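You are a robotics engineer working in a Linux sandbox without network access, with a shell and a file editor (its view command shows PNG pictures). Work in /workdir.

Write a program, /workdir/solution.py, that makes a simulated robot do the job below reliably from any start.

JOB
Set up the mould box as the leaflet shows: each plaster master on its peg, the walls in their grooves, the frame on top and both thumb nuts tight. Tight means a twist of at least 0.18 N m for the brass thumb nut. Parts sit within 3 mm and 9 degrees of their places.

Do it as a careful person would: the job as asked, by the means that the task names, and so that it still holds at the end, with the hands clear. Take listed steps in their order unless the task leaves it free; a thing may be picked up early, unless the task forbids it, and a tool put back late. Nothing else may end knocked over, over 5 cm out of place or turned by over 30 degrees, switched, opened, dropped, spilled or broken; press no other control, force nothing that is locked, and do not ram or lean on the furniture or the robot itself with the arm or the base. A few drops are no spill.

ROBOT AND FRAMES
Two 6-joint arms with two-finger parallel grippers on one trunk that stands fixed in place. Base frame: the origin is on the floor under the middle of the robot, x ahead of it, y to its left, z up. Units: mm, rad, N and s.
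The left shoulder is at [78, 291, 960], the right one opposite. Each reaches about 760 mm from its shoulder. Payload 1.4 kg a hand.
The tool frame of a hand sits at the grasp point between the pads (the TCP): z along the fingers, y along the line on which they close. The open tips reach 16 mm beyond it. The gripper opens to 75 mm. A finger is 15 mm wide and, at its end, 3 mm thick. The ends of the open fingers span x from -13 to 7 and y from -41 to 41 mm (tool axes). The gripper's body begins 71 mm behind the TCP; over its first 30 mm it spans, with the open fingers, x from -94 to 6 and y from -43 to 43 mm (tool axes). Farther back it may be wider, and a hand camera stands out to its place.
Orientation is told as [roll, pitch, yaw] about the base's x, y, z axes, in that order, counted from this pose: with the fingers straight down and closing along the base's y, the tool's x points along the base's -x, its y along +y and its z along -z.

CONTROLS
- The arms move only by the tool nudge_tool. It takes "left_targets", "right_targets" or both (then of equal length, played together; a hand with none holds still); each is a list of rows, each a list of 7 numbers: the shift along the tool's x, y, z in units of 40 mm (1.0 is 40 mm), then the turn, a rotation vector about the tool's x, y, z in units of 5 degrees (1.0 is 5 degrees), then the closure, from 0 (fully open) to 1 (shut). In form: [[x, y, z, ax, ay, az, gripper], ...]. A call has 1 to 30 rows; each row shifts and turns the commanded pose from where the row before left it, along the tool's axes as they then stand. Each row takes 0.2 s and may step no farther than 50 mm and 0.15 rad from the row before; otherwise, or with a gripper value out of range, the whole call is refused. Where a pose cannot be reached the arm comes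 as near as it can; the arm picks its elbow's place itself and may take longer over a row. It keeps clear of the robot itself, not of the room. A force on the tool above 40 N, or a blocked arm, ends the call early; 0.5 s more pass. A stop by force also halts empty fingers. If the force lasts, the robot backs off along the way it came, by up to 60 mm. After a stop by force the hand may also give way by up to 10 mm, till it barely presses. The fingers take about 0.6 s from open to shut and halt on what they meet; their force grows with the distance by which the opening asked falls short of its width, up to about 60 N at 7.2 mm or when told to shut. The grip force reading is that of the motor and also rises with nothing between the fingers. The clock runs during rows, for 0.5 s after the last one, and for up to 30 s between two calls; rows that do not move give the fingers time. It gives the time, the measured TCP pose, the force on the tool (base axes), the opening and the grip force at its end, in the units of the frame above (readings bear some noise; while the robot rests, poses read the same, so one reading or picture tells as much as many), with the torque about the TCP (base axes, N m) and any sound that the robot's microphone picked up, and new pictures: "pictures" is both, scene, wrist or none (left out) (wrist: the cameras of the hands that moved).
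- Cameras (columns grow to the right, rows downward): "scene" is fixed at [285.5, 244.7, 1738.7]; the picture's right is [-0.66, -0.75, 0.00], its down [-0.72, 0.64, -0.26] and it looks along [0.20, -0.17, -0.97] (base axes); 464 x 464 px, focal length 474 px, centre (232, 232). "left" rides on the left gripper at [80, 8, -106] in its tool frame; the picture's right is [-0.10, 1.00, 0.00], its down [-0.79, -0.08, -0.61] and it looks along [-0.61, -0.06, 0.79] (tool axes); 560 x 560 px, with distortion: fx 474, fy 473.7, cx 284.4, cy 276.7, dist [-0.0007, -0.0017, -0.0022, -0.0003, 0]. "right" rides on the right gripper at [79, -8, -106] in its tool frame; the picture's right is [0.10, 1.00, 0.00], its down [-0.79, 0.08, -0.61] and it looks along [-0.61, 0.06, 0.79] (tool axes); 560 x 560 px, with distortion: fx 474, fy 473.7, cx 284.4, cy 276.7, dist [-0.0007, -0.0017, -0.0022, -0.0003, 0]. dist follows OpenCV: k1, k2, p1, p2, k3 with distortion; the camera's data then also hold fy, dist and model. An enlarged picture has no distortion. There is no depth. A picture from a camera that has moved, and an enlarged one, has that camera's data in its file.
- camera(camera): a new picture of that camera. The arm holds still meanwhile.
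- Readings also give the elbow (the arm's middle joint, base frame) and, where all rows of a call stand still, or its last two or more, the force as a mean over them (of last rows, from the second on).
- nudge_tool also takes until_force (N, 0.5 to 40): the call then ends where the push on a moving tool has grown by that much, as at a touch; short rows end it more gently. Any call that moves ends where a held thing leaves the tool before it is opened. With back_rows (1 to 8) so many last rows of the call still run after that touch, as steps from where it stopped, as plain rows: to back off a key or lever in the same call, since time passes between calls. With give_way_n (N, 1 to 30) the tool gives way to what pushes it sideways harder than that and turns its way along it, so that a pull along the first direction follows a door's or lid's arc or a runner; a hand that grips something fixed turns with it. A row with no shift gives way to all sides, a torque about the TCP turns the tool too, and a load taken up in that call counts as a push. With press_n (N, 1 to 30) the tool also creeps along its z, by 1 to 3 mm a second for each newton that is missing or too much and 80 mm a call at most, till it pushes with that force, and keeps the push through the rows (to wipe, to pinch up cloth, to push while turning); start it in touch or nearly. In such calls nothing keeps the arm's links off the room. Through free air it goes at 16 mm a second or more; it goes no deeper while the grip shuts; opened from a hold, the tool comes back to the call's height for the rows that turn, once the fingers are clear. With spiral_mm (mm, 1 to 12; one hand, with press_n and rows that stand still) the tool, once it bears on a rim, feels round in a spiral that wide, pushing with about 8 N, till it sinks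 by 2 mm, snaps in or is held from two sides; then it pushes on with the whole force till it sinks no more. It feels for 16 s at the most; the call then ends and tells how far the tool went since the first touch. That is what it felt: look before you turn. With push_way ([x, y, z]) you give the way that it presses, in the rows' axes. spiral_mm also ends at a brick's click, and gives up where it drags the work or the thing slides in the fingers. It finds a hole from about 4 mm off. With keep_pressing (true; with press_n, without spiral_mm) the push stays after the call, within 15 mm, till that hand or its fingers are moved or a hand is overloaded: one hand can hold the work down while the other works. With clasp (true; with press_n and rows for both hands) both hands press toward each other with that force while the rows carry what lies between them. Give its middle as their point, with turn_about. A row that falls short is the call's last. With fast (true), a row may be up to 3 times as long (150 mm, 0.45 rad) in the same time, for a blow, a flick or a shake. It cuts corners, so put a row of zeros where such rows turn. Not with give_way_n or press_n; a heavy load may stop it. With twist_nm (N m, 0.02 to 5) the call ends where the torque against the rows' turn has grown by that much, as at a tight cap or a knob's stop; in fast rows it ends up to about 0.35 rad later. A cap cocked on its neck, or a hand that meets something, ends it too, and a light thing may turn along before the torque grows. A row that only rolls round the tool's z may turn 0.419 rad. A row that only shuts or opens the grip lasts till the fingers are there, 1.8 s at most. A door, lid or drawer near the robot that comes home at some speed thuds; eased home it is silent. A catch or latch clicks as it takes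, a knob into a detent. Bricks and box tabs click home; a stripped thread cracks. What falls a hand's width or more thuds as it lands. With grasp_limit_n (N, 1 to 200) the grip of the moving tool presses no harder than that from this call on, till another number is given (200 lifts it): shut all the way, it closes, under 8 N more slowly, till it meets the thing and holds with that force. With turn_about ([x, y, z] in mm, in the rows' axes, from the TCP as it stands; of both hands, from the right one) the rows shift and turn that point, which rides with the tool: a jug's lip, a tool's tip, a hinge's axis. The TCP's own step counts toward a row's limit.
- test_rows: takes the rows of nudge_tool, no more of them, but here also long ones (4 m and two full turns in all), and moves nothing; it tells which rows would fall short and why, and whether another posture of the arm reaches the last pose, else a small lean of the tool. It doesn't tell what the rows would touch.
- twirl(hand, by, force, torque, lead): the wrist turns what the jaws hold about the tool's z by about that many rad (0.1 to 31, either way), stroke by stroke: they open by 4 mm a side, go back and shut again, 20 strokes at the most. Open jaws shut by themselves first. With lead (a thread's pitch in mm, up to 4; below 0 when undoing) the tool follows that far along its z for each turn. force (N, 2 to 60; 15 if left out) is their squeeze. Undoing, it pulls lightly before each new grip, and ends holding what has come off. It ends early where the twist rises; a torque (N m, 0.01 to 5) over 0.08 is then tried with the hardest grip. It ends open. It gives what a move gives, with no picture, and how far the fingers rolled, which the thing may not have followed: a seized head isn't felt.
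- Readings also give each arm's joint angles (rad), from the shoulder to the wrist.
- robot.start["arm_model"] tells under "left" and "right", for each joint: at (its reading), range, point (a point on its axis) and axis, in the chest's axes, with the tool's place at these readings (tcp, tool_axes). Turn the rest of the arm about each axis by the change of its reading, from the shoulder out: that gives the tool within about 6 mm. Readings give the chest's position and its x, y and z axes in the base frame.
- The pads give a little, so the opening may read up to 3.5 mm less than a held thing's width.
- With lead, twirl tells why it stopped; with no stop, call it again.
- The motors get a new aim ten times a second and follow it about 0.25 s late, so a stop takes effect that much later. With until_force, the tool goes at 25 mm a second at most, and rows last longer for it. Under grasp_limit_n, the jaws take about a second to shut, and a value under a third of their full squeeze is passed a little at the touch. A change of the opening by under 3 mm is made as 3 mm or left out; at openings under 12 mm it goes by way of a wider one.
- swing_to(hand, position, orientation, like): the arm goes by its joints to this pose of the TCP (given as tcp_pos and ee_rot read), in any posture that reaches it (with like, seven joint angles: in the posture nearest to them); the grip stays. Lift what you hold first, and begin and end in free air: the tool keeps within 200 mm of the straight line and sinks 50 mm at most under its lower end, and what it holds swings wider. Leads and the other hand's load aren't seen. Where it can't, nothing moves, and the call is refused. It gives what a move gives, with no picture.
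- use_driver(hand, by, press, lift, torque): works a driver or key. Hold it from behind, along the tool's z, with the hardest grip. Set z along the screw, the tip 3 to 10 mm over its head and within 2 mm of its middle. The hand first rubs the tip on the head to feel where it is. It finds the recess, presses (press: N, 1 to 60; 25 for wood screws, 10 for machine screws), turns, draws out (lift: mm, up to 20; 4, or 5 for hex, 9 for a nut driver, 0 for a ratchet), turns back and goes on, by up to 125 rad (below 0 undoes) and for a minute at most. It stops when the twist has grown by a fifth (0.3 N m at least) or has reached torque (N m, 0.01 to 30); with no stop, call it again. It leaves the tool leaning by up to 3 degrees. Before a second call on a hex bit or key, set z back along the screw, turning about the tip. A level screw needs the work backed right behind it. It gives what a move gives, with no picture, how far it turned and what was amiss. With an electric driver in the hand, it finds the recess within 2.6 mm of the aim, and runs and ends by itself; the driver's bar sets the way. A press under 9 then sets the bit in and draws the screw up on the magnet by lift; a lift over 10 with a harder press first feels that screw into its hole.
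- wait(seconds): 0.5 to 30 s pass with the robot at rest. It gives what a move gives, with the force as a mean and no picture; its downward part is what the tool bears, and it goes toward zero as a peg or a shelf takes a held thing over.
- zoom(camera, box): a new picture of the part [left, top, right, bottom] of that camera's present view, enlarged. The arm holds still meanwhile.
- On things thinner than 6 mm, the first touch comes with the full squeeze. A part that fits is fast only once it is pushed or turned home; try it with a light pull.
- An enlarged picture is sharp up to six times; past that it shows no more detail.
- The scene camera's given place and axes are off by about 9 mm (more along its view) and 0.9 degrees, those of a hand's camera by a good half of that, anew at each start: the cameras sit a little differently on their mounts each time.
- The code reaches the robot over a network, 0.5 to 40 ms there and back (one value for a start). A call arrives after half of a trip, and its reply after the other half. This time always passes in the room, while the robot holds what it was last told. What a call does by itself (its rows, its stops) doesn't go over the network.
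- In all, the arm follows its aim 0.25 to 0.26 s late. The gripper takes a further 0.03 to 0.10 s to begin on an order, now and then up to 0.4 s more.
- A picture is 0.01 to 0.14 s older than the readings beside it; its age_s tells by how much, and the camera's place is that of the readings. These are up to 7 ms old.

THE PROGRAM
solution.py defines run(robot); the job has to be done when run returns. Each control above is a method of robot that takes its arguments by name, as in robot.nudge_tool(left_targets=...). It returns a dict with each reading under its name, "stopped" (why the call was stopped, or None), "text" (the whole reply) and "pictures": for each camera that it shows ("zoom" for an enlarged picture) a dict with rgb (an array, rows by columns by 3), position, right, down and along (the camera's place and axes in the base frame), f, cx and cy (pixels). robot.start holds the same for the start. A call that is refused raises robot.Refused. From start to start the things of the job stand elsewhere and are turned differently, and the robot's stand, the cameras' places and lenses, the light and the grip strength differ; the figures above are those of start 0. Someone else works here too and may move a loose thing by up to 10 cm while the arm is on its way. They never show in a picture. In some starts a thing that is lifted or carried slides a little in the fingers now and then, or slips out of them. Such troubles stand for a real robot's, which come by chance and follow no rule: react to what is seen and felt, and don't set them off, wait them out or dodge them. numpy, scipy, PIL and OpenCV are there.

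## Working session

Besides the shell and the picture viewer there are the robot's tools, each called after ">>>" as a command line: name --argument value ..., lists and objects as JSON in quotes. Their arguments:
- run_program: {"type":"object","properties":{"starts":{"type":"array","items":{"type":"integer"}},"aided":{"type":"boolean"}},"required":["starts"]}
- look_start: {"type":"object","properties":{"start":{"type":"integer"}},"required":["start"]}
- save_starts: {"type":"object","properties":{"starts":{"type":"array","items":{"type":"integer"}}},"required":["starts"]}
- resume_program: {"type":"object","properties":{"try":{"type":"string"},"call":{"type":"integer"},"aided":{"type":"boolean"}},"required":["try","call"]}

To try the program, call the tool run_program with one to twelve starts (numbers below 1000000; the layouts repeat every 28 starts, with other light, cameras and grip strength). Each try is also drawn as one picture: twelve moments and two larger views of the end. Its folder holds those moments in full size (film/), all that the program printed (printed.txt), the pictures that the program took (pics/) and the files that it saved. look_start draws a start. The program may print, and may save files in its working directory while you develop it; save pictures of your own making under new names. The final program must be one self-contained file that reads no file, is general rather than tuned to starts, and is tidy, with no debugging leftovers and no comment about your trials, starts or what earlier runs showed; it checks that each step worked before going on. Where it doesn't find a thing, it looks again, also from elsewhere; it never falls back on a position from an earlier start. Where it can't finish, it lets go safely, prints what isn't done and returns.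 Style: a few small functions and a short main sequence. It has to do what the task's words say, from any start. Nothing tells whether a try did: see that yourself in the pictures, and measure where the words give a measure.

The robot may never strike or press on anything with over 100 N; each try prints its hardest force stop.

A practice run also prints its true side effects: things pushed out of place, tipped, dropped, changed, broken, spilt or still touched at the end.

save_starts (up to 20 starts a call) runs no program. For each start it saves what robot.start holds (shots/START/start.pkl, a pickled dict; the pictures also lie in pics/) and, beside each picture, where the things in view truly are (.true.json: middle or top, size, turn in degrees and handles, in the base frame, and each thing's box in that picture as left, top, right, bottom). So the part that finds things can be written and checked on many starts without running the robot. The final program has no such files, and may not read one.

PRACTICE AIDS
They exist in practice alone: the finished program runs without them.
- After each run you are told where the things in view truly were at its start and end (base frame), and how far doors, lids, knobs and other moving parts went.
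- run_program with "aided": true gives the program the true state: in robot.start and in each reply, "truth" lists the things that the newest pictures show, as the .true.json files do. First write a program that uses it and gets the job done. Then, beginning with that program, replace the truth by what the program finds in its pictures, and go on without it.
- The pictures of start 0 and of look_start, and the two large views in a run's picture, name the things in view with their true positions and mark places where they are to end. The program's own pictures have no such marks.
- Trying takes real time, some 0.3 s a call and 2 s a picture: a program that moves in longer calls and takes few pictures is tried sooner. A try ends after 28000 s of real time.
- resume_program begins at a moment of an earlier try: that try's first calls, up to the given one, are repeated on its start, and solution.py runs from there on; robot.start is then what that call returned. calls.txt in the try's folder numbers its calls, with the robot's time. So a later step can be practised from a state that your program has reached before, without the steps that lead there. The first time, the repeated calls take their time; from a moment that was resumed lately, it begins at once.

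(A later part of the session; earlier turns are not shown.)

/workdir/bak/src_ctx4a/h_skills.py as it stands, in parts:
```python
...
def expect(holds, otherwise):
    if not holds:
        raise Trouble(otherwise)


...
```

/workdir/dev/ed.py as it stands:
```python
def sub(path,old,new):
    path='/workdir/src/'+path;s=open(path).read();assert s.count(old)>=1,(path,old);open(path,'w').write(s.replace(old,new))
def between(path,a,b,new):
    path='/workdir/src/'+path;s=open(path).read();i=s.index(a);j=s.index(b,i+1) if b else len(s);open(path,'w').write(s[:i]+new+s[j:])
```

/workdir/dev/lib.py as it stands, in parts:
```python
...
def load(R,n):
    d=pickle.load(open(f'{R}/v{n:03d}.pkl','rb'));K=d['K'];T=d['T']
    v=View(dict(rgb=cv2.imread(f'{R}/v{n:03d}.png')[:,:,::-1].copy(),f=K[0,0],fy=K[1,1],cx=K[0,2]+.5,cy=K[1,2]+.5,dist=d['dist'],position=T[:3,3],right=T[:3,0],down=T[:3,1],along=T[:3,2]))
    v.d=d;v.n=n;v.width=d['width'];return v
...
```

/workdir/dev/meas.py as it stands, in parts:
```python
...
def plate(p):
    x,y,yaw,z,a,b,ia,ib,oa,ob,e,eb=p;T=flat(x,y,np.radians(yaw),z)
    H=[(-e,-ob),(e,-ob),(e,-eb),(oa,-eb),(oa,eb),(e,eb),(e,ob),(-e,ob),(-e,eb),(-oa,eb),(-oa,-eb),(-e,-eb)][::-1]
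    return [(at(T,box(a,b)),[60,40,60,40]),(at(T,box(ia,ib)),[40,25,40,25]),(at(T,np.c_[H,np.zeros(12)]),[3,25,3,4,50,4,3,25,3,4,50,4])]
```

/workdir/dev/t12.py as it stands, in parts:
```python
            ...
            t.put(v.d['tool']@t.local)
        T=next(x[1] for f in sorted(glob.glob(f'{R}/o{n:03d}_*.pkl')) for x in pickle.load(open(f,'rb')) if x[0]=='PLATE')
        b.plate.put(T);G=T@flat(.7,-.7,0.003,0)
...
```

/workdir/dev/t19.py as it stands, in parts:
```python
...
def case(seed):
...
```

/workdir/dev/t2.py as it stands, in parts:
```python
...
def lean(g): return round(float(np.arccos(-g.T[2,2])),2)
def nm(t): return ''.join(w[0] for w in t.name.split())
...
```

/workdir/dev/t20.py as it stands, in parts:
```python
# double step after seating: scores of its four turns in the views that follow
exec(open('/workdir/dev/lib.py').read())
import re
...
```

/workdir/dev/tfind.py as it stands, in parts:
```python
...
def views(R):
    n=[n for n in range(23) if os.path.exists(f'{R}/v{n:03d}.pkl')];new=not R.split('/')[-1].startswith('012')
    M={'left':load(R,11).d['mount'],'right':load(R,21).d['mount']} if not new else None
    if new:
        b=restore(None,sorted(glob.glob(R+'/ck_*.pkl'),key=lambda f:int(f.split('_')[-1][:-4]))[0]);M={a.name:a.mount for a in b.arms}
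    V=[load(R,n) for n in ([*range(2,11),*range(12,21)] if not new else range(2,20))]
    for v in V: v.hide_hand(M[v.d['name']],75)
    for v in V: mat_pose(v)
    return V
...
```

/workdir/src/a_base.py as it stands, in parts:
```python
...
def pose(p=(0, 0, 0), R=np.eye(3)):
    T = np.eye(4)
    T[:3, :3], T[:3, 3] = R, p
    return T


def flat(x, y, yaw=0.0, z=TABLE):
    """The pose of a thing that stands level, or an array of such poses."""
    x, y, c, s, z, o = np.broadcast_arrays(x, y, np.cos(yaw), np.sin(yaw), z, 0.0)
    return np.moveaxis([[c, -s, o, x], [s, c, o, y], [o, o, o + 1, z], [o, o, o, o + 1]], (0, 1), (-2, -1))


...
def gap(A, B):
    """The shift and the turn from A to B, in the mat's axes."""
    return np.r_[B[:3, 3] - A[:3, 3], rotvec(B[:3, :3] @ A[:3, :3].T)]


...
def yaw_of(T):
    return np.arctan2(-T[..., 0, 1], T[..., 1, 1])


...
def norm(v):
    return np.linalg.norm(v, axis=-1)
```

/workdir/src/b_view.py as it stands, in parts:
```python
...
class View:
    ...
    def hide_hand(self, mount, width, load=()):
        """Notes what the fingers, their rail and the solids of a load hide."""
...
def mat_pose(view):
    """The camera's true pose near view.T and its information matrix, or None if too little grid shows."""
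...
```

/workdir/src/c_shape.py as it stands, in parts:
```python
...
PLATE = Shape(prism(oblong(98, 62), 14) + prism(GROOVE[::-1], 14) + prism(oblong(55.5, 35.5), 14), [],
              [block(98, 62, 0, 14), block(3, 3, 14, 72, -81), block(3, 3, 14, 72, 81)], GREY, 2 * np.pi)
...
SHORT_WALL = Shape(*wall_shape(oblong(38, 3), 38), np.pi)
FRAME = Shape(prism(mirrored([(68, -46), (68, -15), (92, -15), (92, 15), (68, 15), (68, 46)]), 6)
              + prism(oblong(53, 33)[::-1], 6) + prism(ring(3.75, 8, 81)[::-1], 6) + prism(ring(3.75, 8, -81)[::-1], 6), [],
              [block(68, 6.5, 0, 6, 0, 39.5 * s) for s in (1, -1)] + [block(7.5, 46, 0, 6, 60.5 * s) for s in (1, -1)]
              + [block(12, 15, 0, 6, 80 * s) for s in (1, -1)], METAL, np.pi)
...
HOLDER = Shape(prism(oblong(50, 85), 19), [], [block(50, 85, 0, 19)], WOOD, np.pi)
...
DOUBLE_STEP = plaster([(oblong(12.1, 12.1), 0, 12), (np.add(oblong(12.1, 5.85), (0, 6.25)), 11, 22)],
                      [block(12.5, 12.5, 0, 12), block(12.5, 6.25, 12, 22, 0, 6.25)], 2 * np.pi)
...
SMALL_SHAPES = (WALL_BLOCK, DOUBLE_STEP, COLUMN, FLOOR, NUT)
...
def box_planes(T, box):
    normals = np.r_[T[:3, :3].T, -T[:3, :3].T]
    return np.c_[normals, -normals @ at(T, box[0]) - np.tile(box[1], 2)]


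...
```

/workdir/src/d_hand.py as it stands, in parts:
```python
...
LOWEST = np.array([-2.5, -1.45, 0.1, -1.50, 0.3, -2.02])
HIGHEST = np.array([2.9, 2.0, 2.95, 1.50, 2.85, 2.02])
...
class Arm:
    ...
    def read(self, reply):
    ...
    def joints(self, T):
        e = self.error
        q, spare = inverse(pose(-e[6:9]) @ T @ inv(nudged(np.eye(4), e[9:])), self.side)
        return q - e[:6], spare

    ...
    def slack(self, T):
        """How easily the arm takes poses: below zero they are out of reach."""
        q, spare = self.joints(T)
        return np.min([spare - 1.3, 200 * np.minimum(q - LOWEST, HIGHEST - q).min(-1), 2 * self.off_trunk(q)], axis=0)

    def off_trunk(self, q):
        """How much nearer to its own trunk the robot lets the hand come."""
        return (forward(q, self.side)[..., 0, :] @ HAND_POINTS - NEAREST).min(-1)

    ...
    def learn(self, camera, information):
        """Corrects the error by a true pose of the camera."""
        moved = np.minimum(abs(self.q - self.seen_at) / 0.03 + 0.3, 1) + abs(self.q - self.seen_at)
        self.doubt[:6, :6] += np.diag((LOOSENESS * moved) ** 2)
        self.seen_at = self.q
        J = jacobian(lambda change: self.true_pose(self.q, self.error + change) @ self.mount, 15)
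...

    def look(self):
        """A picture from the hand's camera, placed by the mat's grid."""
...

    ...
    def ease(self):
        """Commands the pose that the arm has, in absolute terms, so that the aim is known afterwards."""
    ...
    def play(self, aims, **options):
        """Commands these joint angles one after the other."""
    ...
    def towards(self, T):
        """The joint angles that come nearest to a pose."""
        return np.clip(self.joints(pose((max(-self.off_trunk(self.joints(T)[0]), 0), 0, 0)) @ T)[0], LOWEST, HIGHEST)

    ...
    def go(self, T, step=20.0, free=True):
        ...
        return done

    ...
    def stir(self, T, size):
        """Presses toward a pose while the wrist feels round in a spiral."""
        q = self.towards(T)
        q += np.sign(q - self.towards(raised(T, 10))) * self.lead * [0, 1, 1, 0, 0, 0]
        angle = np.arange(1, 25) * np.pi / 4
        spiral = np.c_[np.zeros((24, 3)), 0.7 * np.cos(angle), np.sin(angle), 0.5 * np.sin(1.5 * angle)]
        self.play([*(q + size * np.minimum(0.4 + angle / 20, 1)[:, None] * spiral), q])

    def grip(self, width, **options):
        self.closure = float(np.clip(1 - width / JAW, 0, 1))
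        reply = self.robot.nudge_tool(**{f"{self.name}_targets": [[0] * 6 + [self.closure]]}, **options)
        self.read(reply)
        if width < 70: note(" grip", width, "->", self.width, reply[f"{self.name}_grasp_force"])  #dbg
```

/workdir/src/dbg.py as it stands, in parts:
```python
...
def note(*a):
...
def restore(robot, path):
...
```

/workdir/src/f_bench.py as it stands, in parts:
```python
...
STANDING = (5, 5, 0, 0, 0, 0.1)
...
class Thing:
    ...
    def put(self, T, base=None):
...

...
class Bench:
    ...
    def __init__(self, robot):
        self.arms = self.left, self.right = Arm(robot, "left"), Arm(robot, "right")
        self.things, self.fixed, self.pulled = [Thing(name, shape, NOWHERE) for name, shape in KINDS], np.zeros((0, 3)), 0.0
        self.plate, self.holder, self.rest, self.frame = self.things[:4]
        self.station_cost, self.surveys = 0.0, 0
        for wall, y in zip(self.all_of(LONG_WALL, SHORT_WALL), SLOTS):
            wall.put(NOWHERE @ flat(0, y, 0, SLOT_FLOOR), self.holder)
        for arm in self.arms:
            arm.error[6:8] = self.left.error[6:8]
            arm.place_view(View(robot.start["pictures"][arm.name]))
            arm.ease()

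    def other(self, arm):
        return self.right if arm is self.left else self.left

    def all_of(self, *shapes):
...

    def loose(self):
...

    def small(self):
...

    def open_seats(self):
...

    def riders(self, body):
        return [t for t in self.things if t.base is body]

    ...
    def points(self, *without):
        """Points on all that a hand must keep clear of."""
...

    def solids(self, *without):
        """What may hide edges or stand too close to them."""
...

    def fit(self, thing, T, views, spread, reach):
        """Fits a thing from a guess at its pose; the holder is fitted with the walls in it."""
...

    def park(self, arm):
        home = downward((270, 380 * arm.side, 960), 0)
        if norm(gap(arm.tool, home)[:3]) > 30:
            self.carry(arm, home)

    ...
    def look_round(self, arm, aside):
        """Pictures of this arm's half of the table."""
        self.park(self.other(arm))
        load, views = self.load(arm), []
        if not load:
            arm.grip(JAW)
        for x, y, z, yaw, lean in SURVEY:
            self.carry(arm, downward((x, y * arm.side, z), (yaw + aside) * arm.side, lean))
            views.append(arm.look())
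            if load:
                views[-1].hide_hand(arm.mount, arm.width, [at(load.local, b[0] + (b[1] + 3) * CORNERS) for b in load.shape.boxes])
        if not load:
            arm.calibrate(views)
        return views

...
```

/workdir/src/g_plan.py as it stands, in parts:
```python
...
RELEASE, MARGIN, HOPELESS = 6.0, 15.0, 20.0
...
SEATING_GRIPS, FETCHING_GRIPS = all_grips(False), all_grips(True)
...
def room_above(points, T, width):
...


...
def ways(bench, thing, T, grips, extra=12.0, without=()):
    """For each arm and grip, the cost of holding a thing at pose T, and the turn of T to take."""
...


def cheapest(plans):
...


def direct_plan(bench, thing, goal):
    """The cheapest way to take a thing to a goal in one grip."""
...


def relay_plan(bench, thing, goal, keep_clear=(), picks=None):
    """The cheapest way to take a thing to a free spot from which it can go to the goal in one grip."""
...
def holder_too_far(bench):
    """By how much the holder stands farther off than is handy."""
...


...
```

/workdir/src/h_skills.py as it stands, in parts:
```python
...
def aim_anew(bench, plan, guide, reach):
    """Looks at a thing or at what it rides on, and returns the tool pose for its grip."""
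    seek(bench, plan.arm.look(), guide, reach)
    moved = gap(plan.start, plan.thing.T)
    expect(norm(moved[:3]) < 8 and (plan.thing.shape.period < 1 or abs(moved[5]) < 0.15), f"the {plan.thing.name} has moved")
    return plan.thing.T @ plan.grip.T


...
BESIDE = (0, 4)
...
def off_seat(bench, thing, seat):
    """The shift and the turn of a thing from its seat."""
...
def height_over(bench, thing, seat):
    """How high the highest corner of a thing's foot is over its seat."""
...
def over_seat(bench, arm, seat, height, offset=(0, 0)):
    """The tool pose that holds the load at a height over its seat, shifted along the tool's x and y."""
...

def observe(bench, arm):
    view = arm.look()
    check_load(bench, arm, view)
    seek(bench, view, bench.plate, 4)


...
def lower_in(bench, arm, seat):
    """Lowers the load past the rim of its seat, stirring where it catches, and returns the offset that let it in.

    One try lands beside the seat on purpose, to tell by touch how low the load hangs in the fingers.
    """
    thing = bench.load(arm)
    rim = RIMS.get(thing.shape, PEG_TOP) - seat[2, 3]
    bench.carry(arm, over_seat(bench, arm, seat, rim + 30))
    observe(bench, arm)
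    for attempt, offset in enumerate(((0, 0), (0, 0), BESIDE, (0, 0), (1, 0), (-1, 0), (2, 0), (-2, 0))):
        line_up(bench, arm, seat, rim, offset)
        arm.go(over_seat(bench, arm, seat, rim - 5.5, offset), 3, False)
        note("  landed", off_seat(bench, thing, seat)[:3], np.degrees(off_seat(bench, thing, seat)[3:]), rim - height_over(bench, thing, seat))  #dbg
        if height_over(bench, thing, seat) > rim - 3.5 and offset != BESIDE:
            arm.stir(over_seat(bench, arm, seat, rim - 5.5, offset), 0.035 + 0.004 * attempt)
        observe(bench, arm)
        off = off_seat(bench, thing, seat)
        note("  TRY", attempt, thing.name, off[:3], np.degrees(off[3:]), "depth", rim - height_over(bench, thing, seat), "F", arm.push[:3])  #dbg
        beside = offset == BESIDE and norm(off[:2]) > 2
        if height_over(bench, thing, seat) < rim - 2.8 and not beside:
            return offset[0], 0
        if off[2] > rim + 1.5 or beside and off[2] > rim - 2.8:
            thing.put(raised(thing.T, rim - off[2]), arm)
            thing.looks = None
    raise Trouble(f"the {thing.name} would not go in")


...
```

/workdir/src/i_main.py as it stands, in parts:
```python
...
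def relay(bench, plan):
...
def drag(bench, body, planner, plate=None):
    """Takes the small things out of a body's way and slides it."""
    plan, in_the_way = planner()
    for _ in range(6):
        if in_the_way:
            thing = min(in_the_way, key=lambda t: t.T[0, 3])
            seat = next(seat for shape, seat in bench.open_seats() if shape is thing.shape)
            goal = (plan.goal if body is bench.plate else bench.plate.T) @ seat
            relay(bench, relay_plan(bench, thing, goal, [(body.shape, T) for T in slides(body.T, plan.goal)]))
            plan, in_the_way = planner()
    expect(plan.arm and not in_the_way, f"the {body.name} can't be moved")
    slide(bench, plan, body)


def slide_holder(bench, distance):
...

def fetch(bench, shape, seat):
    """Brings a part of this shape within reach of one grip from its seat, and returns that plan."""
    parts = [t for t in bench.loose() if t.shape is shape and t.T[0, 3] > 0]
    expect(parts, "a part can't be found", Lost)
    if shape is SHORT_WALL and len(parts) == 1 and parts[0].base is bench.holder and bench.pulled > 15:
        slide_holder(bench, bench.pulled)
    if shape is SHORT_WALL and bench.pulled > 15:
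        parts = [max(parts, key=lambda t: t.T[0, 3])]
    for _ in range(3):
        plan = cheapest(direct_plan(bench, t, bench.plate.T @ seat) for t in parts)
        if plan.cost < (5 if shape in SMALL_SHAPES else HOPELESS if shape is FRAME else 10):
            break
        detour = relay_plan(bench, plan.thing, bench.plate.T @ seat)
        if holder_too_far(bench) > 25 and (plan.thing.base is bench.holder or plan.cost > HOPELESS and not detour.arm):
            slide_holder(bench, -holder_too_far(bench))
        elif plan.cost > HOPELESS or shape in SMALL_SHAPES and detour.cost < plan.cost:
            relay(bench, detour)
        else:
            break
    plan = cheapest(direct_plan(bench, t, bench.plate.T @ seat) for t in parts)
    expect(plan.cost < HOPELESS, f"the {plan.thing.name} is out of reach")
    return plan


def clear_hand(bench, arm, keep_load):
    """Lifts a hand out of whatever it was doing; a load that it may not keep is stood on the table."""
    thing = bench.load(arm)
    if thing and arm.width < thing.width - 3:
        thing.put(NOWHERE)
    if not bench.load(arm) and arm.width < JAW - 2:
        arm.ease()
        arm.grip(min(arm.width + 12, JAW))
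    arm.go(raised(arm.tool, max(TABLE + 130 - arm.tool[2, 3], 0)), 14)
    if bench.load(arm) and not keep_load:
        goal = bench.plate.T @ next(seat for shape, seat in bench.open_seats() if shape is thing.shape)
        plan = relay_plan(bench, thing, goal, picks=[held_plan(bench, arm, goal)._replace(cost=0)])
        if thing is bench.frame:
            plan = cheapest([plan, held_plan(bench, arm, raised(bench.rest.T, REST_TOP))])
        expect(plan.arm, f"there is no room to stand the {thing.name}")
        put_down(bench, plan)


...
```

View /workdir/v/a.png

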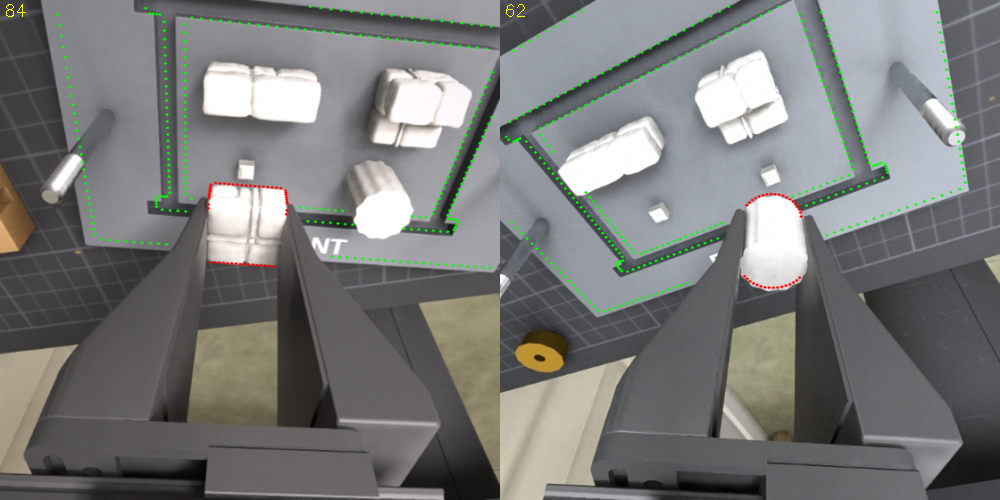

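```bash
cd /workdir; cat dev/lib.py; for d in runs/03[4-7]_*; do echo -n "$(basename $d):$(grep -c NOGRID $d/log.txt) "; done; echo; cat dev/ed.py
```

```text
import sys,glob,pickle,cv2,numpy as np,os,time
exec(''.join(open(f).read() for f in sorted(glob.glob('/workdir/src/[a-z]_*.py'))))
np.set_printoptions(precision=2, suppress=True, linewidth=200)
def note(*a): pass
def versus(*a): return ""
def load(R,n):
    d=pickle.load(open(f'{R}/v{n:03d}.pkl','rb'));K=d['K'];T=d['T']
    v=View(dict(rgb=cv2.imread(f'{R}/v{n:03d}.png')[:,:,::-1].copy(),f=K[0,0],fy=K[1,1],cx=K[0,2]+.5,cy=K[1,2]+.5,dist=d['dist'],position=T[:3,3],right=T[:3,0],down=T[:3,1],along=T[:3,2]))
    v.d=d;v.n=n;v.width=d['width'];return v
def tri(obs):
    A=np.zeros((3,3));b=np.zeros(3);L=[]
    for v,p in obs:
        d=v.T[:3,:3]@v.rays([p])[0];d/=norm(d);M=np.eye(3)-np.outer(d,d);A+=M;b+=M@v.T[:3,3];L.append((M,v.T[:3,3]))
    X=np.linalg.solve(A,b);return X,np.array([norm(M@(X-c)) for M,c in L])
def rect(v,T,x0,x1,y0,y1,s):
    X,Y=np.meshgrid(np.arange(x0,x1,1/s),np.arange(y1,y0,-1/s))
    P=at(T,np.stack([X,Y,0*X],-1));u=v.project(P)
    return cv2.remap(v.rgb,u.astype('f4'),None,cv2.INTER_CUBIC)[:,:,::-1].copy()
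sys.path.insert(0,'/workdir/dev')
from pl import *

def overlay(v,items,solids=(),box=None,k=1):
    im=v.rgb[:,:,::-1].copy();o=np.zeros(2)
    if box is not None:
        o=np.array(box[:2]).astype(int).clip(0,560-box[2]);im=im[o[1]:o[1]+box[2],o[0]:o[0]+box[2]]
    im=cv2.resize(im,None,fx=k,fy=k,interpolation=cv2.INTER_CUBIC)
    for sh,T in items:
        for q in (v.project(at(T,sh.edges[visible_edges(sh,T,v,solids),0]))-o+.5)*k-.5: cv2.circle(im,tuple((q*16).round().astype(int).tolist()),10,(0,0,255),-1,cv2.LINE_AA,4)
    return im
def dbg_funcs():
    src=open('/workdir/src/dbg.py').read();a=src.index('def restore');b=src.index('def show')
    exec(src[a:b],globals())
dbg_funcs();_MOVES=[]
034_start40:0 034_start41:1 034_start42:7 034_start43:1 034_start44:1 034_start45:1 034_start46:2 034_start47:3 034_start48:3 034_start49:1 034_start50:3 034_start51:0 035_start40:0 035_start43:0 035_start45:2 035_start47:4 035_start51:4 035_start52:4 035_start53:0 035_start54:1 035_start55:0 035_start56:6 036_start52:0 037_start53:0 037_start55:0 037_start57:0 037_start58:0 037_start59:0 037_start60:1 037_start61:1 037_start62:6 037_start63:2 037_start64:0 
def sub(path,old,new):
    path='/workdir/src/'+path;s=open(path).read();assert s.count(old)>=1,(path,old);open(path,'w').write(s.replace(old,new))
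def between(path,a,b,new):
    path='/workdir/src/'+path;s=open(path).read();i=s.index(a);j=s.index(b,i+1) if b else len(s);open(path,'w').write(s[:i]+new+s[j:])
```

```bash
cd /workdir; cat > dev/t22.py <<'E'
exec(open('/workdir/dev/lib.py').read())
import re
for R in sorted(glob.glob('/workdir/runs/03[4-7]_*')):
    L=open(R+'/log.txt').read().split('\n')
    for i,l in enumerate(L):
        if 'NOGRID' not in l: continue
        n=int(l.split()[2]);call=int(l.split()[0])
        if not os.path.exists(f'{R}/v{n:03d}.pkl'): continue
        v=load(R,n);r=mat_pose(v)
        ctx=[re.sub(r'\(.*\)','',x)[len(str(call)):40] for x in L[i+1:i+6] if x.startswith(str(call)+' ') and 'VIEW' not in x]
        out=''
        its=[x for f in glob.glob(f'{R}/o{n:03d}_*.pkl') for x in pickle.load(open(f,'rb')) if x[0]=='PLATE']
        if its:
            cks=sorted([int(f.split('_')[-1][:-4]) for f in glob.glob(R+'/ck_*.pkl')]);ck=[c for c in cks if c<=call]
            try:
                b=restore(None,f'{R}/ck_{ck[-1]}.pkl')
                v.hide_hand(v.d['mount'],v.width)
                ld=[x for f in glob.glob(f'{R}/o{n:03d}_*.pkl') for x in pickle.load(open(f,'rb')) if x[0]!='PLATE']
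                sol=b.solids(b.plate)+[box_planes(T,bx+[[0],[1]]) for s,T,_ in ld for bx in globals()[s].boxes]
                T0=b.plate.T if norm(gap(b.plate.T,its[0][1])[:3])<6 else its[0][1]
                T1,s1=fit(PLATE,T0,[v],STANDING,4,sol)
                T2,s2=fit(PLATE,T0,[v],(4,4,4,0.015,0.015,0.02),5,sol,v.d['tool'])
                out='s %.2f -> %.2f'%(s1,s2),gap(T0,T2)[:3].round(1),np.degrees(gap(T0,T2)[3:]).round(1)
            except Exception as e: out=repr(e)[:40]
        print(R[-11:],n,getattr(v,'grid',None),out if out else ctx[:1])
E
python3 dev/t22.py
```

```text
034_start41 100 (42, 0.28) ('s 0.82 -> 0.82', array([-0.3, -0.3,  0.1]), array([-0.,  0., -0.]))
034_start42 52 (53, 0.17) ('s 0.79 -> 0.96', array([-1.5,  0.3, -0.7]), array([-0.1,  0.1,  0.1]))
034_start42 57 (106, 0.27) ('s 0.42 -> 0.96', array([1.3, 1.6, 3.7]), array([ 0.5, -0.3, -0.1]))
034_start42 76 (175, 0.43) ('s 0.44 -> 0.94', array([-1. ,  2. ,  3.9]), array([ 0.6, -0. ,  0. ]))
034_start42 100 (195, 0.48) ('s 0.46 -> 0.96', array([-0.8, -1.5,  2.9]), array([-0.1,  0.1, -0.1]))
034_start42 120 (90, 0.28) ('s 0.96 -> 0.96', array([0.1, 0.3, 0. ]), array([ 0.1, -0. , -0. ]))
034_start42 121 (113, 0.36) ('s 0.85 -> 0.96', array([-0.6,  0.5, -0.5]), array([-0.,  0.,  0.]))
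034_start42 122 (101, 0.23) ('s 0.89 -> 0.97', array([ 0.1, -0.1,  0.5]), array([ 0.1, -0.1, -0. ]))
034_start43 69 (30, 0.4) ('s 0.74 -> 0.93', array([-0.2,  0.4, -0.7]), array([0.1, 0.2, 0.1]))
034_start44 71 (36, 0.23) ('s 0.82 -> 0.93', array([-0.7,  0.3, -0.4]), array([ 0.1,  0.2, -0.1]))
034_start45 40 (40, 0.35) ('s 0.91 -> 0.92', array([ 0.1, -0.1, -0. ]), array([ 0.1,  0.1, -0.1]))
034_start46 58 (23, 0.37) ('s 0.93 -> 0.95', array([-0.4,  0.4,  0.2]), array([0.1, 0. , 0.1]))
034_start46 59 (23, 0.2) ('s 0.94 -> 0.94', array([-0.8,  0.6, -0. ]), array([0.1, 0. , 0.1]))
034_start47 62 (41, 0.2) ('s 0.88 -> 0.95', array([-0.7, -0.5, -0.4]), array([-0. ,  0.3,  0. ]))
034_start47 68 (37, 0.24) ('s 0.95 -> 0.96', array([-0.9,  0.7, -0.2]), array([0.1, 0. , 0.1]))
034_start47 69 (52, 0.37) ('s 0.91 -> 0.96', array([-1.1,  0.7, -0.3]), array([ 0.1,  0.1, -0. ]))
034_start48 6 (77, 0.36) []
034_start48 30 (72, 0.31) []
034_start48 79 (25, 0.42) ('s 0.82 -> 0.94', array([-1. ,  0.9, -0.9]), array([0.1, 0.2, 0.1]))
034_start49 6 (58, 0.32) []
034_start50 55 (84, 0.36) ('s 0.84 -> 0.95', array([-0.3,  1.9,  0.4]), array([ 0.3,  0.1, -0. ]))
034_start50 56 (99, 0.35) ('s 0.79 -> 0.94', array([-0. ,  1.5,  0.5]), array([ 0.3,  0. , -0. ]))
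034_start50 57 (56, 0.22) ('s 0.88 -> 0.93', array([-0.8,  1.4, -0.5]), array([0.2, 0.1, 0. ]))
035_start45 40 (41, 0.31) ('s 0.86 -> 0.92', array([-0.5, -0.1, -0.5]), array([0.1, 0.2, 0. ]))
035_start45 47 (43, 0.3) ('s 0.89 -> 0.91', array([-0.7,  0. , -0.2]), array([-0. ,  0.1,  0.1]))
035_start47 113 (42, 0.26) ('s 0.79 -> 0.97', array([0.5, 0.8, 0.7]), array([ 0.3,  0. , -0.2]))
035_start47 114 (61, 0.34) ('s 0.75 -> 0.97', array([0.3, 1.1, 0.7]), array([ 0.3,  0. , -0.1]))
035_start47 115 (59, 0.24) ('s 0.88 -> 0.96', array([-0. ,  1. ,  0.3]), array([ 0.2,  0.1, -0.2]))
035_start47 116 (53, 0.3) ('s 0.82 -> 0.97', array([-0. , -0.1,  0.7]), array([ 0.2,  0.1, -0. ]))
035_start51 48 (73, 0.29) ('s 0.66 -> 0.97', array([ 1.2,  2.1, -0.6]), array([ 0.9, -0.2,  0. ]))
035_start51 49 (70, 0.22) ('s 0.73 -> 0.96', array([ 0.7,  1.8, -1. ]), array([ 0.9, -0.1,  0.1]))
035_start51 50 (92, 0.3) ('s 0.76 -> 0.95', array([-0.2,  2.1, -1.9]), array([1., 0., 0.]))
035_start51 51 (74, 0.34) ('s 0.63 -> 0.97', array([ 0.1,  0. , -0.7]), array([ 1. , -0.2, -0.2]))
035_start52 6 (65, 0.32) []
035_start52 70 (64, 0.3) []
035_start52 88 (55, 0.28) []
035_start52 106 (58, 0.29) []
035_start54 112 (116, 0.4) []
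035_start56 36 (160, 0.33) ('s 0.73 -> 0.96', array([-0.3,  0.4, -1.5]), array([0.3, 0.2, 0.2]))
035_start56 49 (151, 0.32) ('s 0.95 -> 0.96', array([-0.3, -0.9, -0.2]), array([-0. ,  0.1, -0.1]))
035_start56 50 (153, 0.34) ('s 0.93 -> 0.95', array([-0. , -1.3, -0.3]), array([-0.1, -0. , -0.1]))
035_start56 88 (91, 0.46) ('s 0.83 -> 0.83', array([-1.5,  0.2, -0.1]), array([0. , 0.1, 0.2]))
035_start56 89 (77, 0.43) ('s 0.84 -> 0.84', array([-1.2,  0.3,  0.1]), array([0. , 0. , 0.2]))
035_start56 90 (87, 0.48) ('s 0.86 -> 0.87', array([-1.2,  0.2,  0.2]), array([0. , 0. , 0.2]))
037_start60 59 (82, 0.35) ('s 0.93 -> 0.94', array([-0.3,  0.3, -0.2]), array([0.1, 0. , 0. ]))
037_start61 37 (34, 0.34) ('s 0.79 -> 0.94', array([-1.6, -0.1, -1.3]), array([-0. ,  0.3,  0.1]))
037_start62 84 (212, 0.49) ('s 0.39 -> 0.94', array([-1. ,  1.8,  4.8]), array([ 0.7,  0.1, -0.2]))
037_start62 104 (214, 0.46) ('s 0.93 -> 0.96', array([-0.5, -0.2,  0.1]), array([ 0.2, -0.2, -0.2]))
037_start62 105 (114, 0.3) ('s 0.82 -> 0.94', array([-1. , -1.3, -0.6]), array([ 0.1,  0. , -0.2]))
037_start62 106 (110, 0.31) ('s 0.73 -> 0.95', array([-0.1, -0.4,  0.8]), array([ 0.3, -0.2, -0.2]))
037_start62 107 (119, 0.32) ('s 0.86 -> 0.94', array([-1.4, -0.3, -0.3]), array([ 0.2, -0.1, -0. ]))
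037_start62 108 (222, 0.49) ('s 0.84 -> 0.97', array([ 0.2, -0.1,  0.7]), array([ 0.3, -0.2, -0.1]))
037_start63 62 (182, 0.47) ('s 0.36 -> 0.96', array([-1.2, -0.4,  3.8]), array([-0. ,  0.1, -0.1]))
037_start63 97 (211, 0.48) ('s 0.82 -> 0.87', array([0.1, 0.3, 0.3]), array([ 0.2, -0.1,  0.1]))
```

```bash
cd /workdir; cat > /tmp/p1.py <<'E'
exec(open('/workdir/dev/ed.py').read())
sub('d_hand.py','''        q, spare = self.joints(T)
        return np.min([spare - 1.3, 200 * np.minimum(q - LOWEST, HIGHEST - q).min(-1), 2 * self.off_trunk(q)], axis=0)
''','''        (q, spare), (lowest, highest) = self.joints(T), self.limits()
        return np.min([spare - 1.3, 200 * np.minimum(q - lowest, highest - q).min(-1), 2 * self.off_trunk(q)], axis=0)

    def limits(self):
        """The range of the joints' readings; where a joint is far from its reading, it meets its stop sooner."""
        return LOWEST - np.minimum(self.error[:6] + 0.05, 0), HIGHEST - np.maximum(self.error[:6] - 0.05, 0)
''')
sub('d_hand.py',"@ T)[0], LOWEST, HIGHEST)","@ T)[0], *self.limits())")
between('d_hand.py','        angle = np.arange(1, 25)','    def grip(','''        angle = np.arange(1, 28) * np.pi / 4
        spiral = np.c_[np.zeros((27, 3)), 0.7 * np.cos(angle), np.sin(angle), 0.5 * np.sin(1.5 * angle)]
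        self.play([*(q + size * np.interp(angle, (0, 11, 16, 21.5), (0.4, 1, 1, 0.2))[:, None] * spiral), q])

''')
sub('f_bench.py','''        arm.ease()
        expect(norm(gap(arm.tool, T)[:3]) < 35''','''        arm.ease()
        if norm(gap(arm.tool, T)[:3]) > 20 and T[0, 3] > 300:
            arm.look()
            arm.go(T)
        expect(norm(gap(arm.tool, T)[:3]) < 35''')
sub('f_bench.py','''    def park(self, arm):''','''    def look(self, arm):
        """A picture from a hand; where it shows too little of the mat, the plate tells the camera's pose."""
        view = arm.look()
        if not len(view.lines):
            T, score = fit(PLATE, self.plate.T, [view], (4, 4, 4, 0.015, 0.015, 0.02), 5, self.solids(self.plate), arm.tool)
            if score > 0.7:
                arm.learn(self.plate.T @ inv(T) @ view.T, np.diag([2] * 3 + [1e5] * 3))
                view.T = arm.tool @ arm.mount
            note(" anchor", score, gap(self.plate.T, T)[:3])  #dbg
        return view

    def park(self, arm):''')
for f in ('h_skills.py','h_znuts.py'):
    if f=='h_skills.py': sub(f,'plan.arm.look()','bench.look(plan.arm)')
    sub(f,'arm.look()','bench.look(arm)')
between('h_skills.py','''        arm.go(over_seat(bench, arm, seat, rim - 5.5, offset), 3, False)''','''        observe(bench, arm)
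        off =''','''        arm.go(over_seat(bench, arm, seat, rim - 5.5, offset), 3, False)
        if rim - 3.5 < height_over(bench, thing, seat) < rim - 1.5 and offset != BESIDE:
            arm.go(over_seat(bench, arm, seat, rim - 8.5, offset), 3, False)
        note("  landed", off_seat(bench, thing, seat)[:3], np.degrees(off_seat(bench, thing, seat)[3:]), rim - height_over(bench, thing, seat))  #dbg
        if height_over(bench, thing, seat) > rim - 3.5 and offset != BESIDE:
            arm.stir(over_seat(bench, arm, seat, rim - 5.5, offset), 0.035 + 0.004 * attempt)
''')
sub('i_main.py',"(5 if shape in SMALL_SHAPES else HOPELESS if shape is FRAME else 10)","(HOPELESS if shape is FRAME else 5)")
E
python3 /tmp/p1.py; cat dev/t19.py dev/t21.py; grep -n TROUBLE /tmp/mc1.txt; grep -h "SITS" runs/03[4-7]*/log.txt | grep -v "long wall" | awk '{for(i=1;i<=NF;i++) if($i ~ /^\(/){split($i,a,/[(,)]/); if(a[4]>1.2||a[4]<-1.2||$(i-1)=="False") print; break}}'
```

```text
# Monte-Carlo of the planner: t19.py first last
exec(open('/workdir/dev/t2.py').read().split("if __name__")[0])
E=[[a.error for a in restore(None,f).arms] for f in sorted(glob.glob('/workdir/runs/03[345]_*/ck_62.pkl'))]
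def case(seed):
    r=np.random.default_rng(seed);b=bench_of(seed%28)
    for a,e in zip(b.arms,E[r.integers(len(E))]): a.error=e.copy()
    S=flat(450,150,0,0)@flat(*r.normal(0,8,2),r.normal(0,.02),0)@flat(-450,-150,0,0)
    for t in b.things:
        if t.base is None: t.put(S@t.T)
    for t in b.small(): t.put(t.T@flat(0,0,r.uniform(0,7),0))
    tag=''
    if seed>=28:
        t=b.small()[r.integers(6)]
        for _ in range(100):
            a=r.uniform(0,7);T=flat(*(r.uniform(40,100)*np.array([np.cos(a),np.sin(a)])),0,0)@t.T
            if T[0,3]>150 and norm(b.points(t)[:,:2]-T[:2,3]).min()>35 and not any(room_beside(u.shape,u.T,T[None,:3,3])<20 for u in b.things if u is not t) and T[0,3]<690: t.put(T);tag=nm(t)+d(T);break
    return b,tag
if __name__=='__main__':
  for s in (range(int(sys.argv[1]),int(sys.argv[2])) if len(sys.argv)==3 else map(int,sys.argv[1].split(','))):
    b,tag=case(s);trial('%d %s'%(s,tag),b)
# one Monte-Carlo case, with the state at its end
exec(open('/workdir/dev/t19.py').read().split("if __name__=='__main__':\n  for s in (range")[0])
for s in sys.argv[1:]:
    b,tag=case(int(s));trial(tag,b)
    print([a.error[6:9] for a in b.arms],b.mat[0],b.leaflet[:2,3])
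    print('; '.join(nm(t)+d(t.T)+'*'*(t.seat is not None) for t in b.things))
    if b.open_seats():
        shape,seat=b.open_seats()[0]
        for t in b.loose():
            if t.shape is shape:
                for G,T in ((FETCHING_GRIPS,t.T),(SEATING_GRIPS,b.plate.T@seat)):
                    print(t.name,[(w.arm.name[0],round(float(w.cost),1),lean(w.grip),round(float(w.arm.slack(w.start@w.grip.T))),round(room_above(b.points(t),w.start@w.grip.T,w.grip.width+12))) for w in sorted(ways(b,t,T,G),key=lambda w:w.cost)[:5]])
12:11  29s tn>l; DRAG p l(400,160,-96); DRAG h l53; TROUBLE a part is out of reach
53:52 fs(248,191,-1) 56s fs>l; DRAG p l(360,160,-52); wb>l; TROUBLE a part is out of reach
59:58 ds(672,321,3) 61s fs>l; c>l; tn>l; DRAG p l(400,120,-93); wb>l l0.8 c10; DRAG h l87; TROUBLE a part is out of reach
369   SITS short wall False (0,0,0) (0,0,0) T[0.7,1.8,0.0 y-0 t0]
597   SITS short wall False (0,0,0) (0,0,0) T[0.5,-1.6,0.0 y1 t0]
371   SITS short wall True (0.7,0,3.4) (0.2,-0.4,0.1) T[-0.5,0.2,0.4 y0 t1]
421   SITS short wall False (0,0,0) (0,0,0) T[-0.5,-2.0,0.0 y0 t0]
479   SITS short wall False (0,0,0) (0,0,0) T[-7.0,3.7,-8.0 y0 t3]
455   SITS short wall False (0,0,0) (0,0,0) T[-0.4,0.6,0.0 y0 t0]
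323   SITS short wall False (0,0,0) (0,0,0) T[-2.1,1.2,0.0 y-0 t0]
368   SITS short wall False (0,0,0) (0,0,0) T[0.7,1.1,0.0 y-0 t0]
367   SITS short wall True (0.9,0,3.8) (-0.2,0.4,0.1) T[-0.4,-1.6,3.8 y-0 t0]
371   SITS frame True (-0.5,0.7,-2) (0.5,-0.7,0.1) T[-0.7,-0.1,-2.0 y-0 t0]
591   SITS short wall True (-1.4,0,3.1) (-0.1,0.3,-0.1) T[1.2,-0.9,-0.9 y-0 t1]
```

```bash
cd /workdir; (python3 dev/t21.py 11 58 > /tmp/a.txt &  python3 dev/t21.py 52 > /tmp/b.txt; wait); cut -c1-520 /tmp/a.txt /tmp/b.txt; sed -n 1,200p dev/t2.py
```

```text
 34s tn>l; DRAG p l(400,160,-96); DRAG h l53; TROUBLE a part is out of reach
[array([-31.36,  14.87,  -3.87]), array([-16.79,  14.53,   0.7 ])] [ 300. -440.] [700.7 170. ]
p(400,160,-96); h(424,433,-89); r(644,-57,-92); f(644,-57,-92); lw(487,434,-89); lw(445,433,-89); sw(403,433,-89); sw(361,433,-89); wb(622,484,122); ds(621,300,46); c(443,323,9); fs(666,163,-144); tn(344,308,-80); tn(410,-95,-108)
wall block [('l', 22.1, 0.72, 43, -15), ('l', 22.5, 0.62, 21, -8), ('l', 23.1, 0.72, 42, -15), ('l', 23.1, 0.8, 59, -18), ('l', 23.2, 0.87, 72, -19)]
wall block [('l', 2.1, 0.0, 108, 4), ('l', 2.6, 0.0, 76, 4), ('r', 36.4, 0.0, -47, 4), ('r', 54.2, 0.0, -103, 4)]
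ds(672,321,3) 55s fs>l; c>l; tn>l; DRAG p l(400,120,-93); wb>l l0.8 c10; DRAG h l87; TROUBLE a part is out of reach
[array([-8.67, 12.03,  0.09]), array([-23.76,  13.28,  -0.52])] [ 300. -440.] [739.2 170. ]
p(400,120,-93); h(447,311,-73); r(538,-193,-85); f(538,-193,-85); lw(507,329,-73); lw(467,317,-73); sw(427,305,-73); sw(386,293,-73); wb(418,145,-93)*; ds(672,321,3); c(344,372,-80); fs(328,260,-80); tn(386,-47,-113); tn(328,-28,-120)
double step [('l', 21.8, 0.72, 45, -12), ('l', 22.2, 0.62, 22, -7), ('l', 22.8, 0.72, 45, -12), ('l', 22.9, 0.8, 62, -14), ('l', 23.0, 0.87, 76, -16)]
double step [('l', 3.0, 0.0, 68, 3), ('l', 7.2, 0.0, 5, 3), ('l', 20.3, 0.0, 85, 1), ('r', 30.7, 0.0, -31, 3), ('r', 32.6, 0.0, -38, 3)]
fs(248,191,-1) 45s fs>l; DRAG p l(360,160,-52); wb>l; TROUBLE a part is out of reach
[array([-32.46,  16.47,  -3.18]), array([-5.74, 15.71,  0.41])] [ 200. -440.] [578.7 170. ]
p(360,160,-52); h(425,431,-83); r(447,-88,-86); f(447,-88,-86); lw(487,438,-83); lw(446,433,-83); sw(404,428,-83); sw(362,423,-83); wb(357,190,-52)*; ds(207,283,-99); c(556,-68,-121); fs(296,308,-100); tn(254,92,-159); tn(302,1,-15)
double step [('l', 20.9, 0.45, 85, -9), ('l', 21.3, 0.62, 89, -9), ('l', 22.4, 0.25, 11, -4), ('l', 22.9, 0.62, -4, 12), ('l', 24.9, 0.45, -11, 12)]
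double step [('l', 2.9, 0.0, 110, 3), ('l', 6.3, 0.0, 6, 3), ('l', 20.3, 0.0, 93, 0), ('r', 21.7, 0.0, -3, 0), ('r', 29.7, 0.0, -27, 3)]
# the real planner with mock skills
exec(open('/workdir/dev/sim.py').read())
def d(T): return '(%d,%d,%d)'%(*T[:2,3],np.degrees(yaw_of(T)))
def lean(g): return round(float(np.arccos(-g.T[2,2])),2)
def nm(t): return ''.join(w[0] for w in t.name.split())
def checkpoint(*a): pass
def pick(b,p): pass
def put_down(b,p):
    out.append('%s>%s%s%s'%(nm(p.thing),p.arm.name[0],' l%g'%lean(p.grip) if lean(p.grip)>.7 else '',' c%.0f'%p.cost if p.cost>8 else ''));p.thing.put(p.goal)
def slide(b,p,body):
    out.append('DRAG %s %s%s'%(nm(body),p.arm.name[0],d(p.goal) if body is b.plate else '%.0f'%norm(gap(body.T,p.goal)[:3])));body.put(p.goal)
def seat_part(b,p,seat):
    if p.cost>7: out.append('%s:%s%.0f%s'%(nm(p.thing),p.arm.name[0].upper(),p.cost,' LEAN%g'%lean(p.grip) if lean(p.grip) else ''))
    p.thing.put(b.plate.T@seat,b.plate);p.thing.seat=seat
def tighten(b):
    out.append('N '+' '.join('%.1f'%max(np.ptp(widest_stroke(b,a,n)) for a in b.arms) for n in b.all_of(NUT)))
def trial(s,b):
    global out
    t0=time.time();out=[]
    try: assemble(b)
    except Trouble as e: out.append('TROUBLE '+str(e))
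    print(s,'%.0fs'%(time.time()-t0),'; '.join(out),flush=True)
if __name__=='__main__':
  for s in sys.argv[1:]:
    trial(s,bench_of(int(s)) if s.isdigit() else restore(None,glob.glob('/workdir/runs/'+s)[0]))
```

```bash
cd /workdir; cat > /tmp/p2.py <<'E'
exec(open('/workdir/dev/ed.py').read())
sub('f_bench.py','''    def riders(self, body):''','''    def seat_for(self, thing):
        return next(seat for shape, seat in self.open_seats() if shape is thing.shape)

    def riders(self, body):''')
sub('i_main.py','''            seat = next(seat for shape, seat in bench.open_seats() if shape is thing.shape)
            goal = (plan.goal if body is bench.plate else bench.plate.T) @ seat
''','''            goal = (plan.goal if body is bench.plate else bench.plate.T) @ bench.seat_for(thing)
''')
sub('i_main.py',"next(seat for shape, seat in bench.open_seats() if shape is thing.shape)","bench.seat_for(thing)")
between('i_main.py','def fetch(','def clear_hand(','''def unblock(bench, thing):
    """Moves what keeps the hands from a thing."""
    def free_without(*others):
        return cheapest(ways(bench, thing, thing.T, FETCHING_GRIPS, without=others)).cost < HOPELESS

    near = sorted((t for t in bench.small() if t is not thing), key=lambda t: norm(gap(t.T, thing.T)[:2]))
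    for count in (1, 2):
        if near and free_without(*near[:count]):
            goal = bench.plate.T @ bench.seat_for(near[0])
            return relay(bench, relay_plan(bench, near[0], goal, [(PLATE, thing.T), (HOLDER, thing.T)]))
    walls = bench.riders(bench.holder)
    expect(len(walls) > 1 and free_without(bench.holder, *walls, *near), f"the {thing.name} is out of reach", Lost)
    slide_holder(bench, -max(holder_too_far(bench), 60))


def fetch(bench, shape, seat):
    """Brings a part of this shape within reach of one grip from its seat, and returns that plan."""
    parts = [t for t in bench.loose() if t.shape is shape and t.T[0, 3] > 0]
    expect(parts, "a part can't be found", Lost)
    if shape is SHORT_WALL and len(parts) == 1 and parts[0].base is bench.holder and bench.pulled > 15:
        slide_holder(bench, bench.pulled)
    if shape is SHORT_WALL and bench.pulled > 15:
        parts = [max(parts, key=lambda t: t.T[0, 3])]
    for _ in range(5):
        plan = cheapest(direct_plan(bench, t, bench.plate.T @ seat) for t in parts)
        if plan.cost < (HOPELESS if shape is FRAME else 5):
            break
        detour = relay_plan(bench, plan.thing, bench.plate.T @ seat)
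        if holder_too_far(bench) > 25 and plan.thing.base is bench.holder:
            slide_holder(bench, -holder_too_far(bench))
        elif plan.cost > HOPELESS and not detour.arm:
            unblock(bench, plan.thing)
        elif plan.cost > HOPELESS or shape in SMALL_SHAPES and detour.cost < plan.cost:
            relay(bench, detour)
        else:
            break
    plan = cheapest(direct_plan(bench, t, bench.plate.T @ seat) for t in parts)
    expect(plan.cost < HOPELESS, f"the {plan.thing.name} is out of reach")
    return plan


''')
E
python3 /tmp/p2.py; (python3 dev/t19.py 11,58 > /tmp/a.txt &  python3 dev/t19.py 52 > /tmp/b.txt; wait); cut -c1-300 /tmp/a.txt /tmp/b.txt; grep -l -E "slipped out|lost its load|left the" runs/0[23]*/log.txt | while read f; do echo $f; grep -E "TEXT.*(left the|thud|slipp|no longer)|slipped out|lost its load" $f | head -3 | cut -c1-170; done
```

```text
11  54s tn>l; DRAG p l(400,160,-96); DRAG h l60; wb>l l0.72 c12; ds>l l0.72; fs>l l0.8 c11; DRAG h l60; f:R14 LEAN0.6; N 4.1 4.1
58 ds(672,321,3) 49s fs>l; c>l; tn>l; DRAG p l(400,120,-93); wb>l l0.8 c10; DRAG h l87; TROUBLE the holder can't be moved
52 fs(248,191,-1) 46s fs>l; DRAG p l(360,160,-52); wb>l; TROUBLE the double step is out of reach
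runs/022_start7/log.txt
411 TEXT nudge_tool ['stopped in row 6 (right hand): the held thing left the tool; the commanded pose is now the measured one']
413 TROUBLE the frame slipped out of the fingers
runs/029_start13/log.txt
546 TEXT nudge_tool ['stopped in row 12 (left hand): the held thing left the tool; the commanded pose is now the measured one']
runs/032_start13/log.txt
841 TEXT nudge_tool ['stopped in row 2 (left hand): the held thing left the tool; the commanded pose is now the measured one']
runs/035_start40/log.txt
116 TEXT nudge_tool ['stopped in row 6 (right hand): the held thing left the tool; the commanded pose is now the measured one']
117 TROUBLE the right hand lost its load or met something
runs/035_start47/log.txt
674 TEXT nudge_tool ['stopped in row 5 (left hand): the held thing left the tool; the commanded pose is now the measured one']
675 TROUBLE the left hand lost its load or met something
runs/037_start53/log.txt
366 TROUBLE the left hand lost its load or met something
368 TROUBLE the left hand lost its load or met something
runs/037_start57/log.txt
477 TEXT nudge_tool ['stopped in row 10 (left hand): the held thing left the tool; the commanded pose is now the measured one']
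478 TROUBLE the left hand lost its load or met something
```

```bash
cd /workdir; cat > dev/t23.py <<'E'
exec(open('/workdir/dev/t19.py').read().split("if __name__=='__main__':\n  for s in (range")[0])
b,tag=case(52)
P={'p':(360,160,-52),'wb':(357,190,-52),'ds':(207,283,-99),'fs':(296,308,-100)}
for t in b.things:
    if nm(t) in P: x,y,a=P[nm(t)];t.put(flat(x,y,np.radians(a)))
t=b.all_of(DOUBLE_STEP)[0]
for wo in ([],b.small(),[b.plate]+b.small(),[b.holder]+b.riders(b.holder)+b.small()):
    print([nm(u) for u in wo],[(w.arm.name[0],round(float(w.cost),1),lean(w.grip),round(float(np.degrees(yaw_of(w.start@w.grip.T)))),round(float(w.arm.slack(w.start@w.grip.T))),round(room_above(b.points(t,*wo),w.start@w.grip.T,w.grip.width+12))) for w in sorted(ways(b,t,t.T,FETCHING_GRIPS,without=wo),key=lambda w:w.cost)[:4]])
E
python3 dev/t23.py; for r in 022_start7 029_start13 032_start13 035_start40 035_start47 037_start57; do echo == $r; grep -B12 "held thing left" runs/$r/log.txt | grep -E "GRASP|carry|load|TEXT" | tail -3 | cut -c1-120; done
```

```text
[] [('l', 20.9, 0.45, -9, 83, -7), ('l', 21.3, 0.62, -9, 90, -7), ('l', 23.0, 0.25, -9, 8, -3), ('l', 24.3, 0.62, 81, -8, 12)]
['wb', 'ds', 'c', 'fs', 'tn', 'tn'] [('l', 20.9, 0.45, -9, 83, -7), ('l', 21.3, 0.62, -9, 90, -7), ('l', 23.0, 0.25, -9, 8, -3), ('l', 24.3, 0.62, 81, -8, 12)]
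['p', 'wb', 'ds', 'c', 'fs', 'tn', 'tn'] [('l', 1.1, 0.45, -9, 83, 12), ('l', 1.4, 0.62, -9, 90, 12), ('l', 3.1, 0.25, -9, 8, 12), ('l', 24.3, 0.62, 81, -8, 12)]
['h', 'lw', 'lw', 'sw', 'sw', 'wb', 'ds', 'c', 'fs', 'tn', 'tn'] [('l', 20.9, 0.45, -9, 83, -7), ('l', 21.3, 0.62, -9, 90, -7), ('l', 23.0, 0.25, -9, 8, -3), ('l', 24.3, 0.62, 81, -8, 12)]
== 022_start7
410  load frame (0.2,-1,-0.2) (0,0,-0.1) s 0.95 T[0.7,0.6,0.2 y0 t2]
411 TEXT nudge_tool ['stopped in row 6 (right hand): the held thing left the tool; the commanded pose is now the measure
== 029_start13
546 TEXT nudge_tool ['stopped in row 12 (left hand): the held thing left the tool; the commanded pose is now the measure
== 032_start13
841 TEXT nudge_tool ['stopped in row 2 (left hand): the held thing left the tool; the commanded pose is now the measured
== 035_start40
115  load wall block (0.2,-0.1,-0.1) (-0.1,-0.3,0) s 0.76 T[1.1,-0.3,0.1 y-0 t0]
116 TEXT nudge_tool ['stopped in row 6 (right hand): the held thing left the tool; the commanded pose is now the measure
== 035_start47
673  load thumb nut (-0.2,-0.3,-0.5) (0.1,-0.1,0) s 0.65 T[-0.1,-0.5,-0.4 y-15 t0]
674 TEXT nudge_tool ['stopped in row 5 (left hand): the held thing left the tool; the commanded pose is now the measured
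== 037_start57
476  load thumb nut (0,0,0) (0,0,0) ncc 0.4 0.4 T[-0.6,-0.0,0.2 y15 t0]
477 TEXT nudge_tool ['stopped in row 10 (left hand): the held thing left the tool; the commanded pose is now the measure
```

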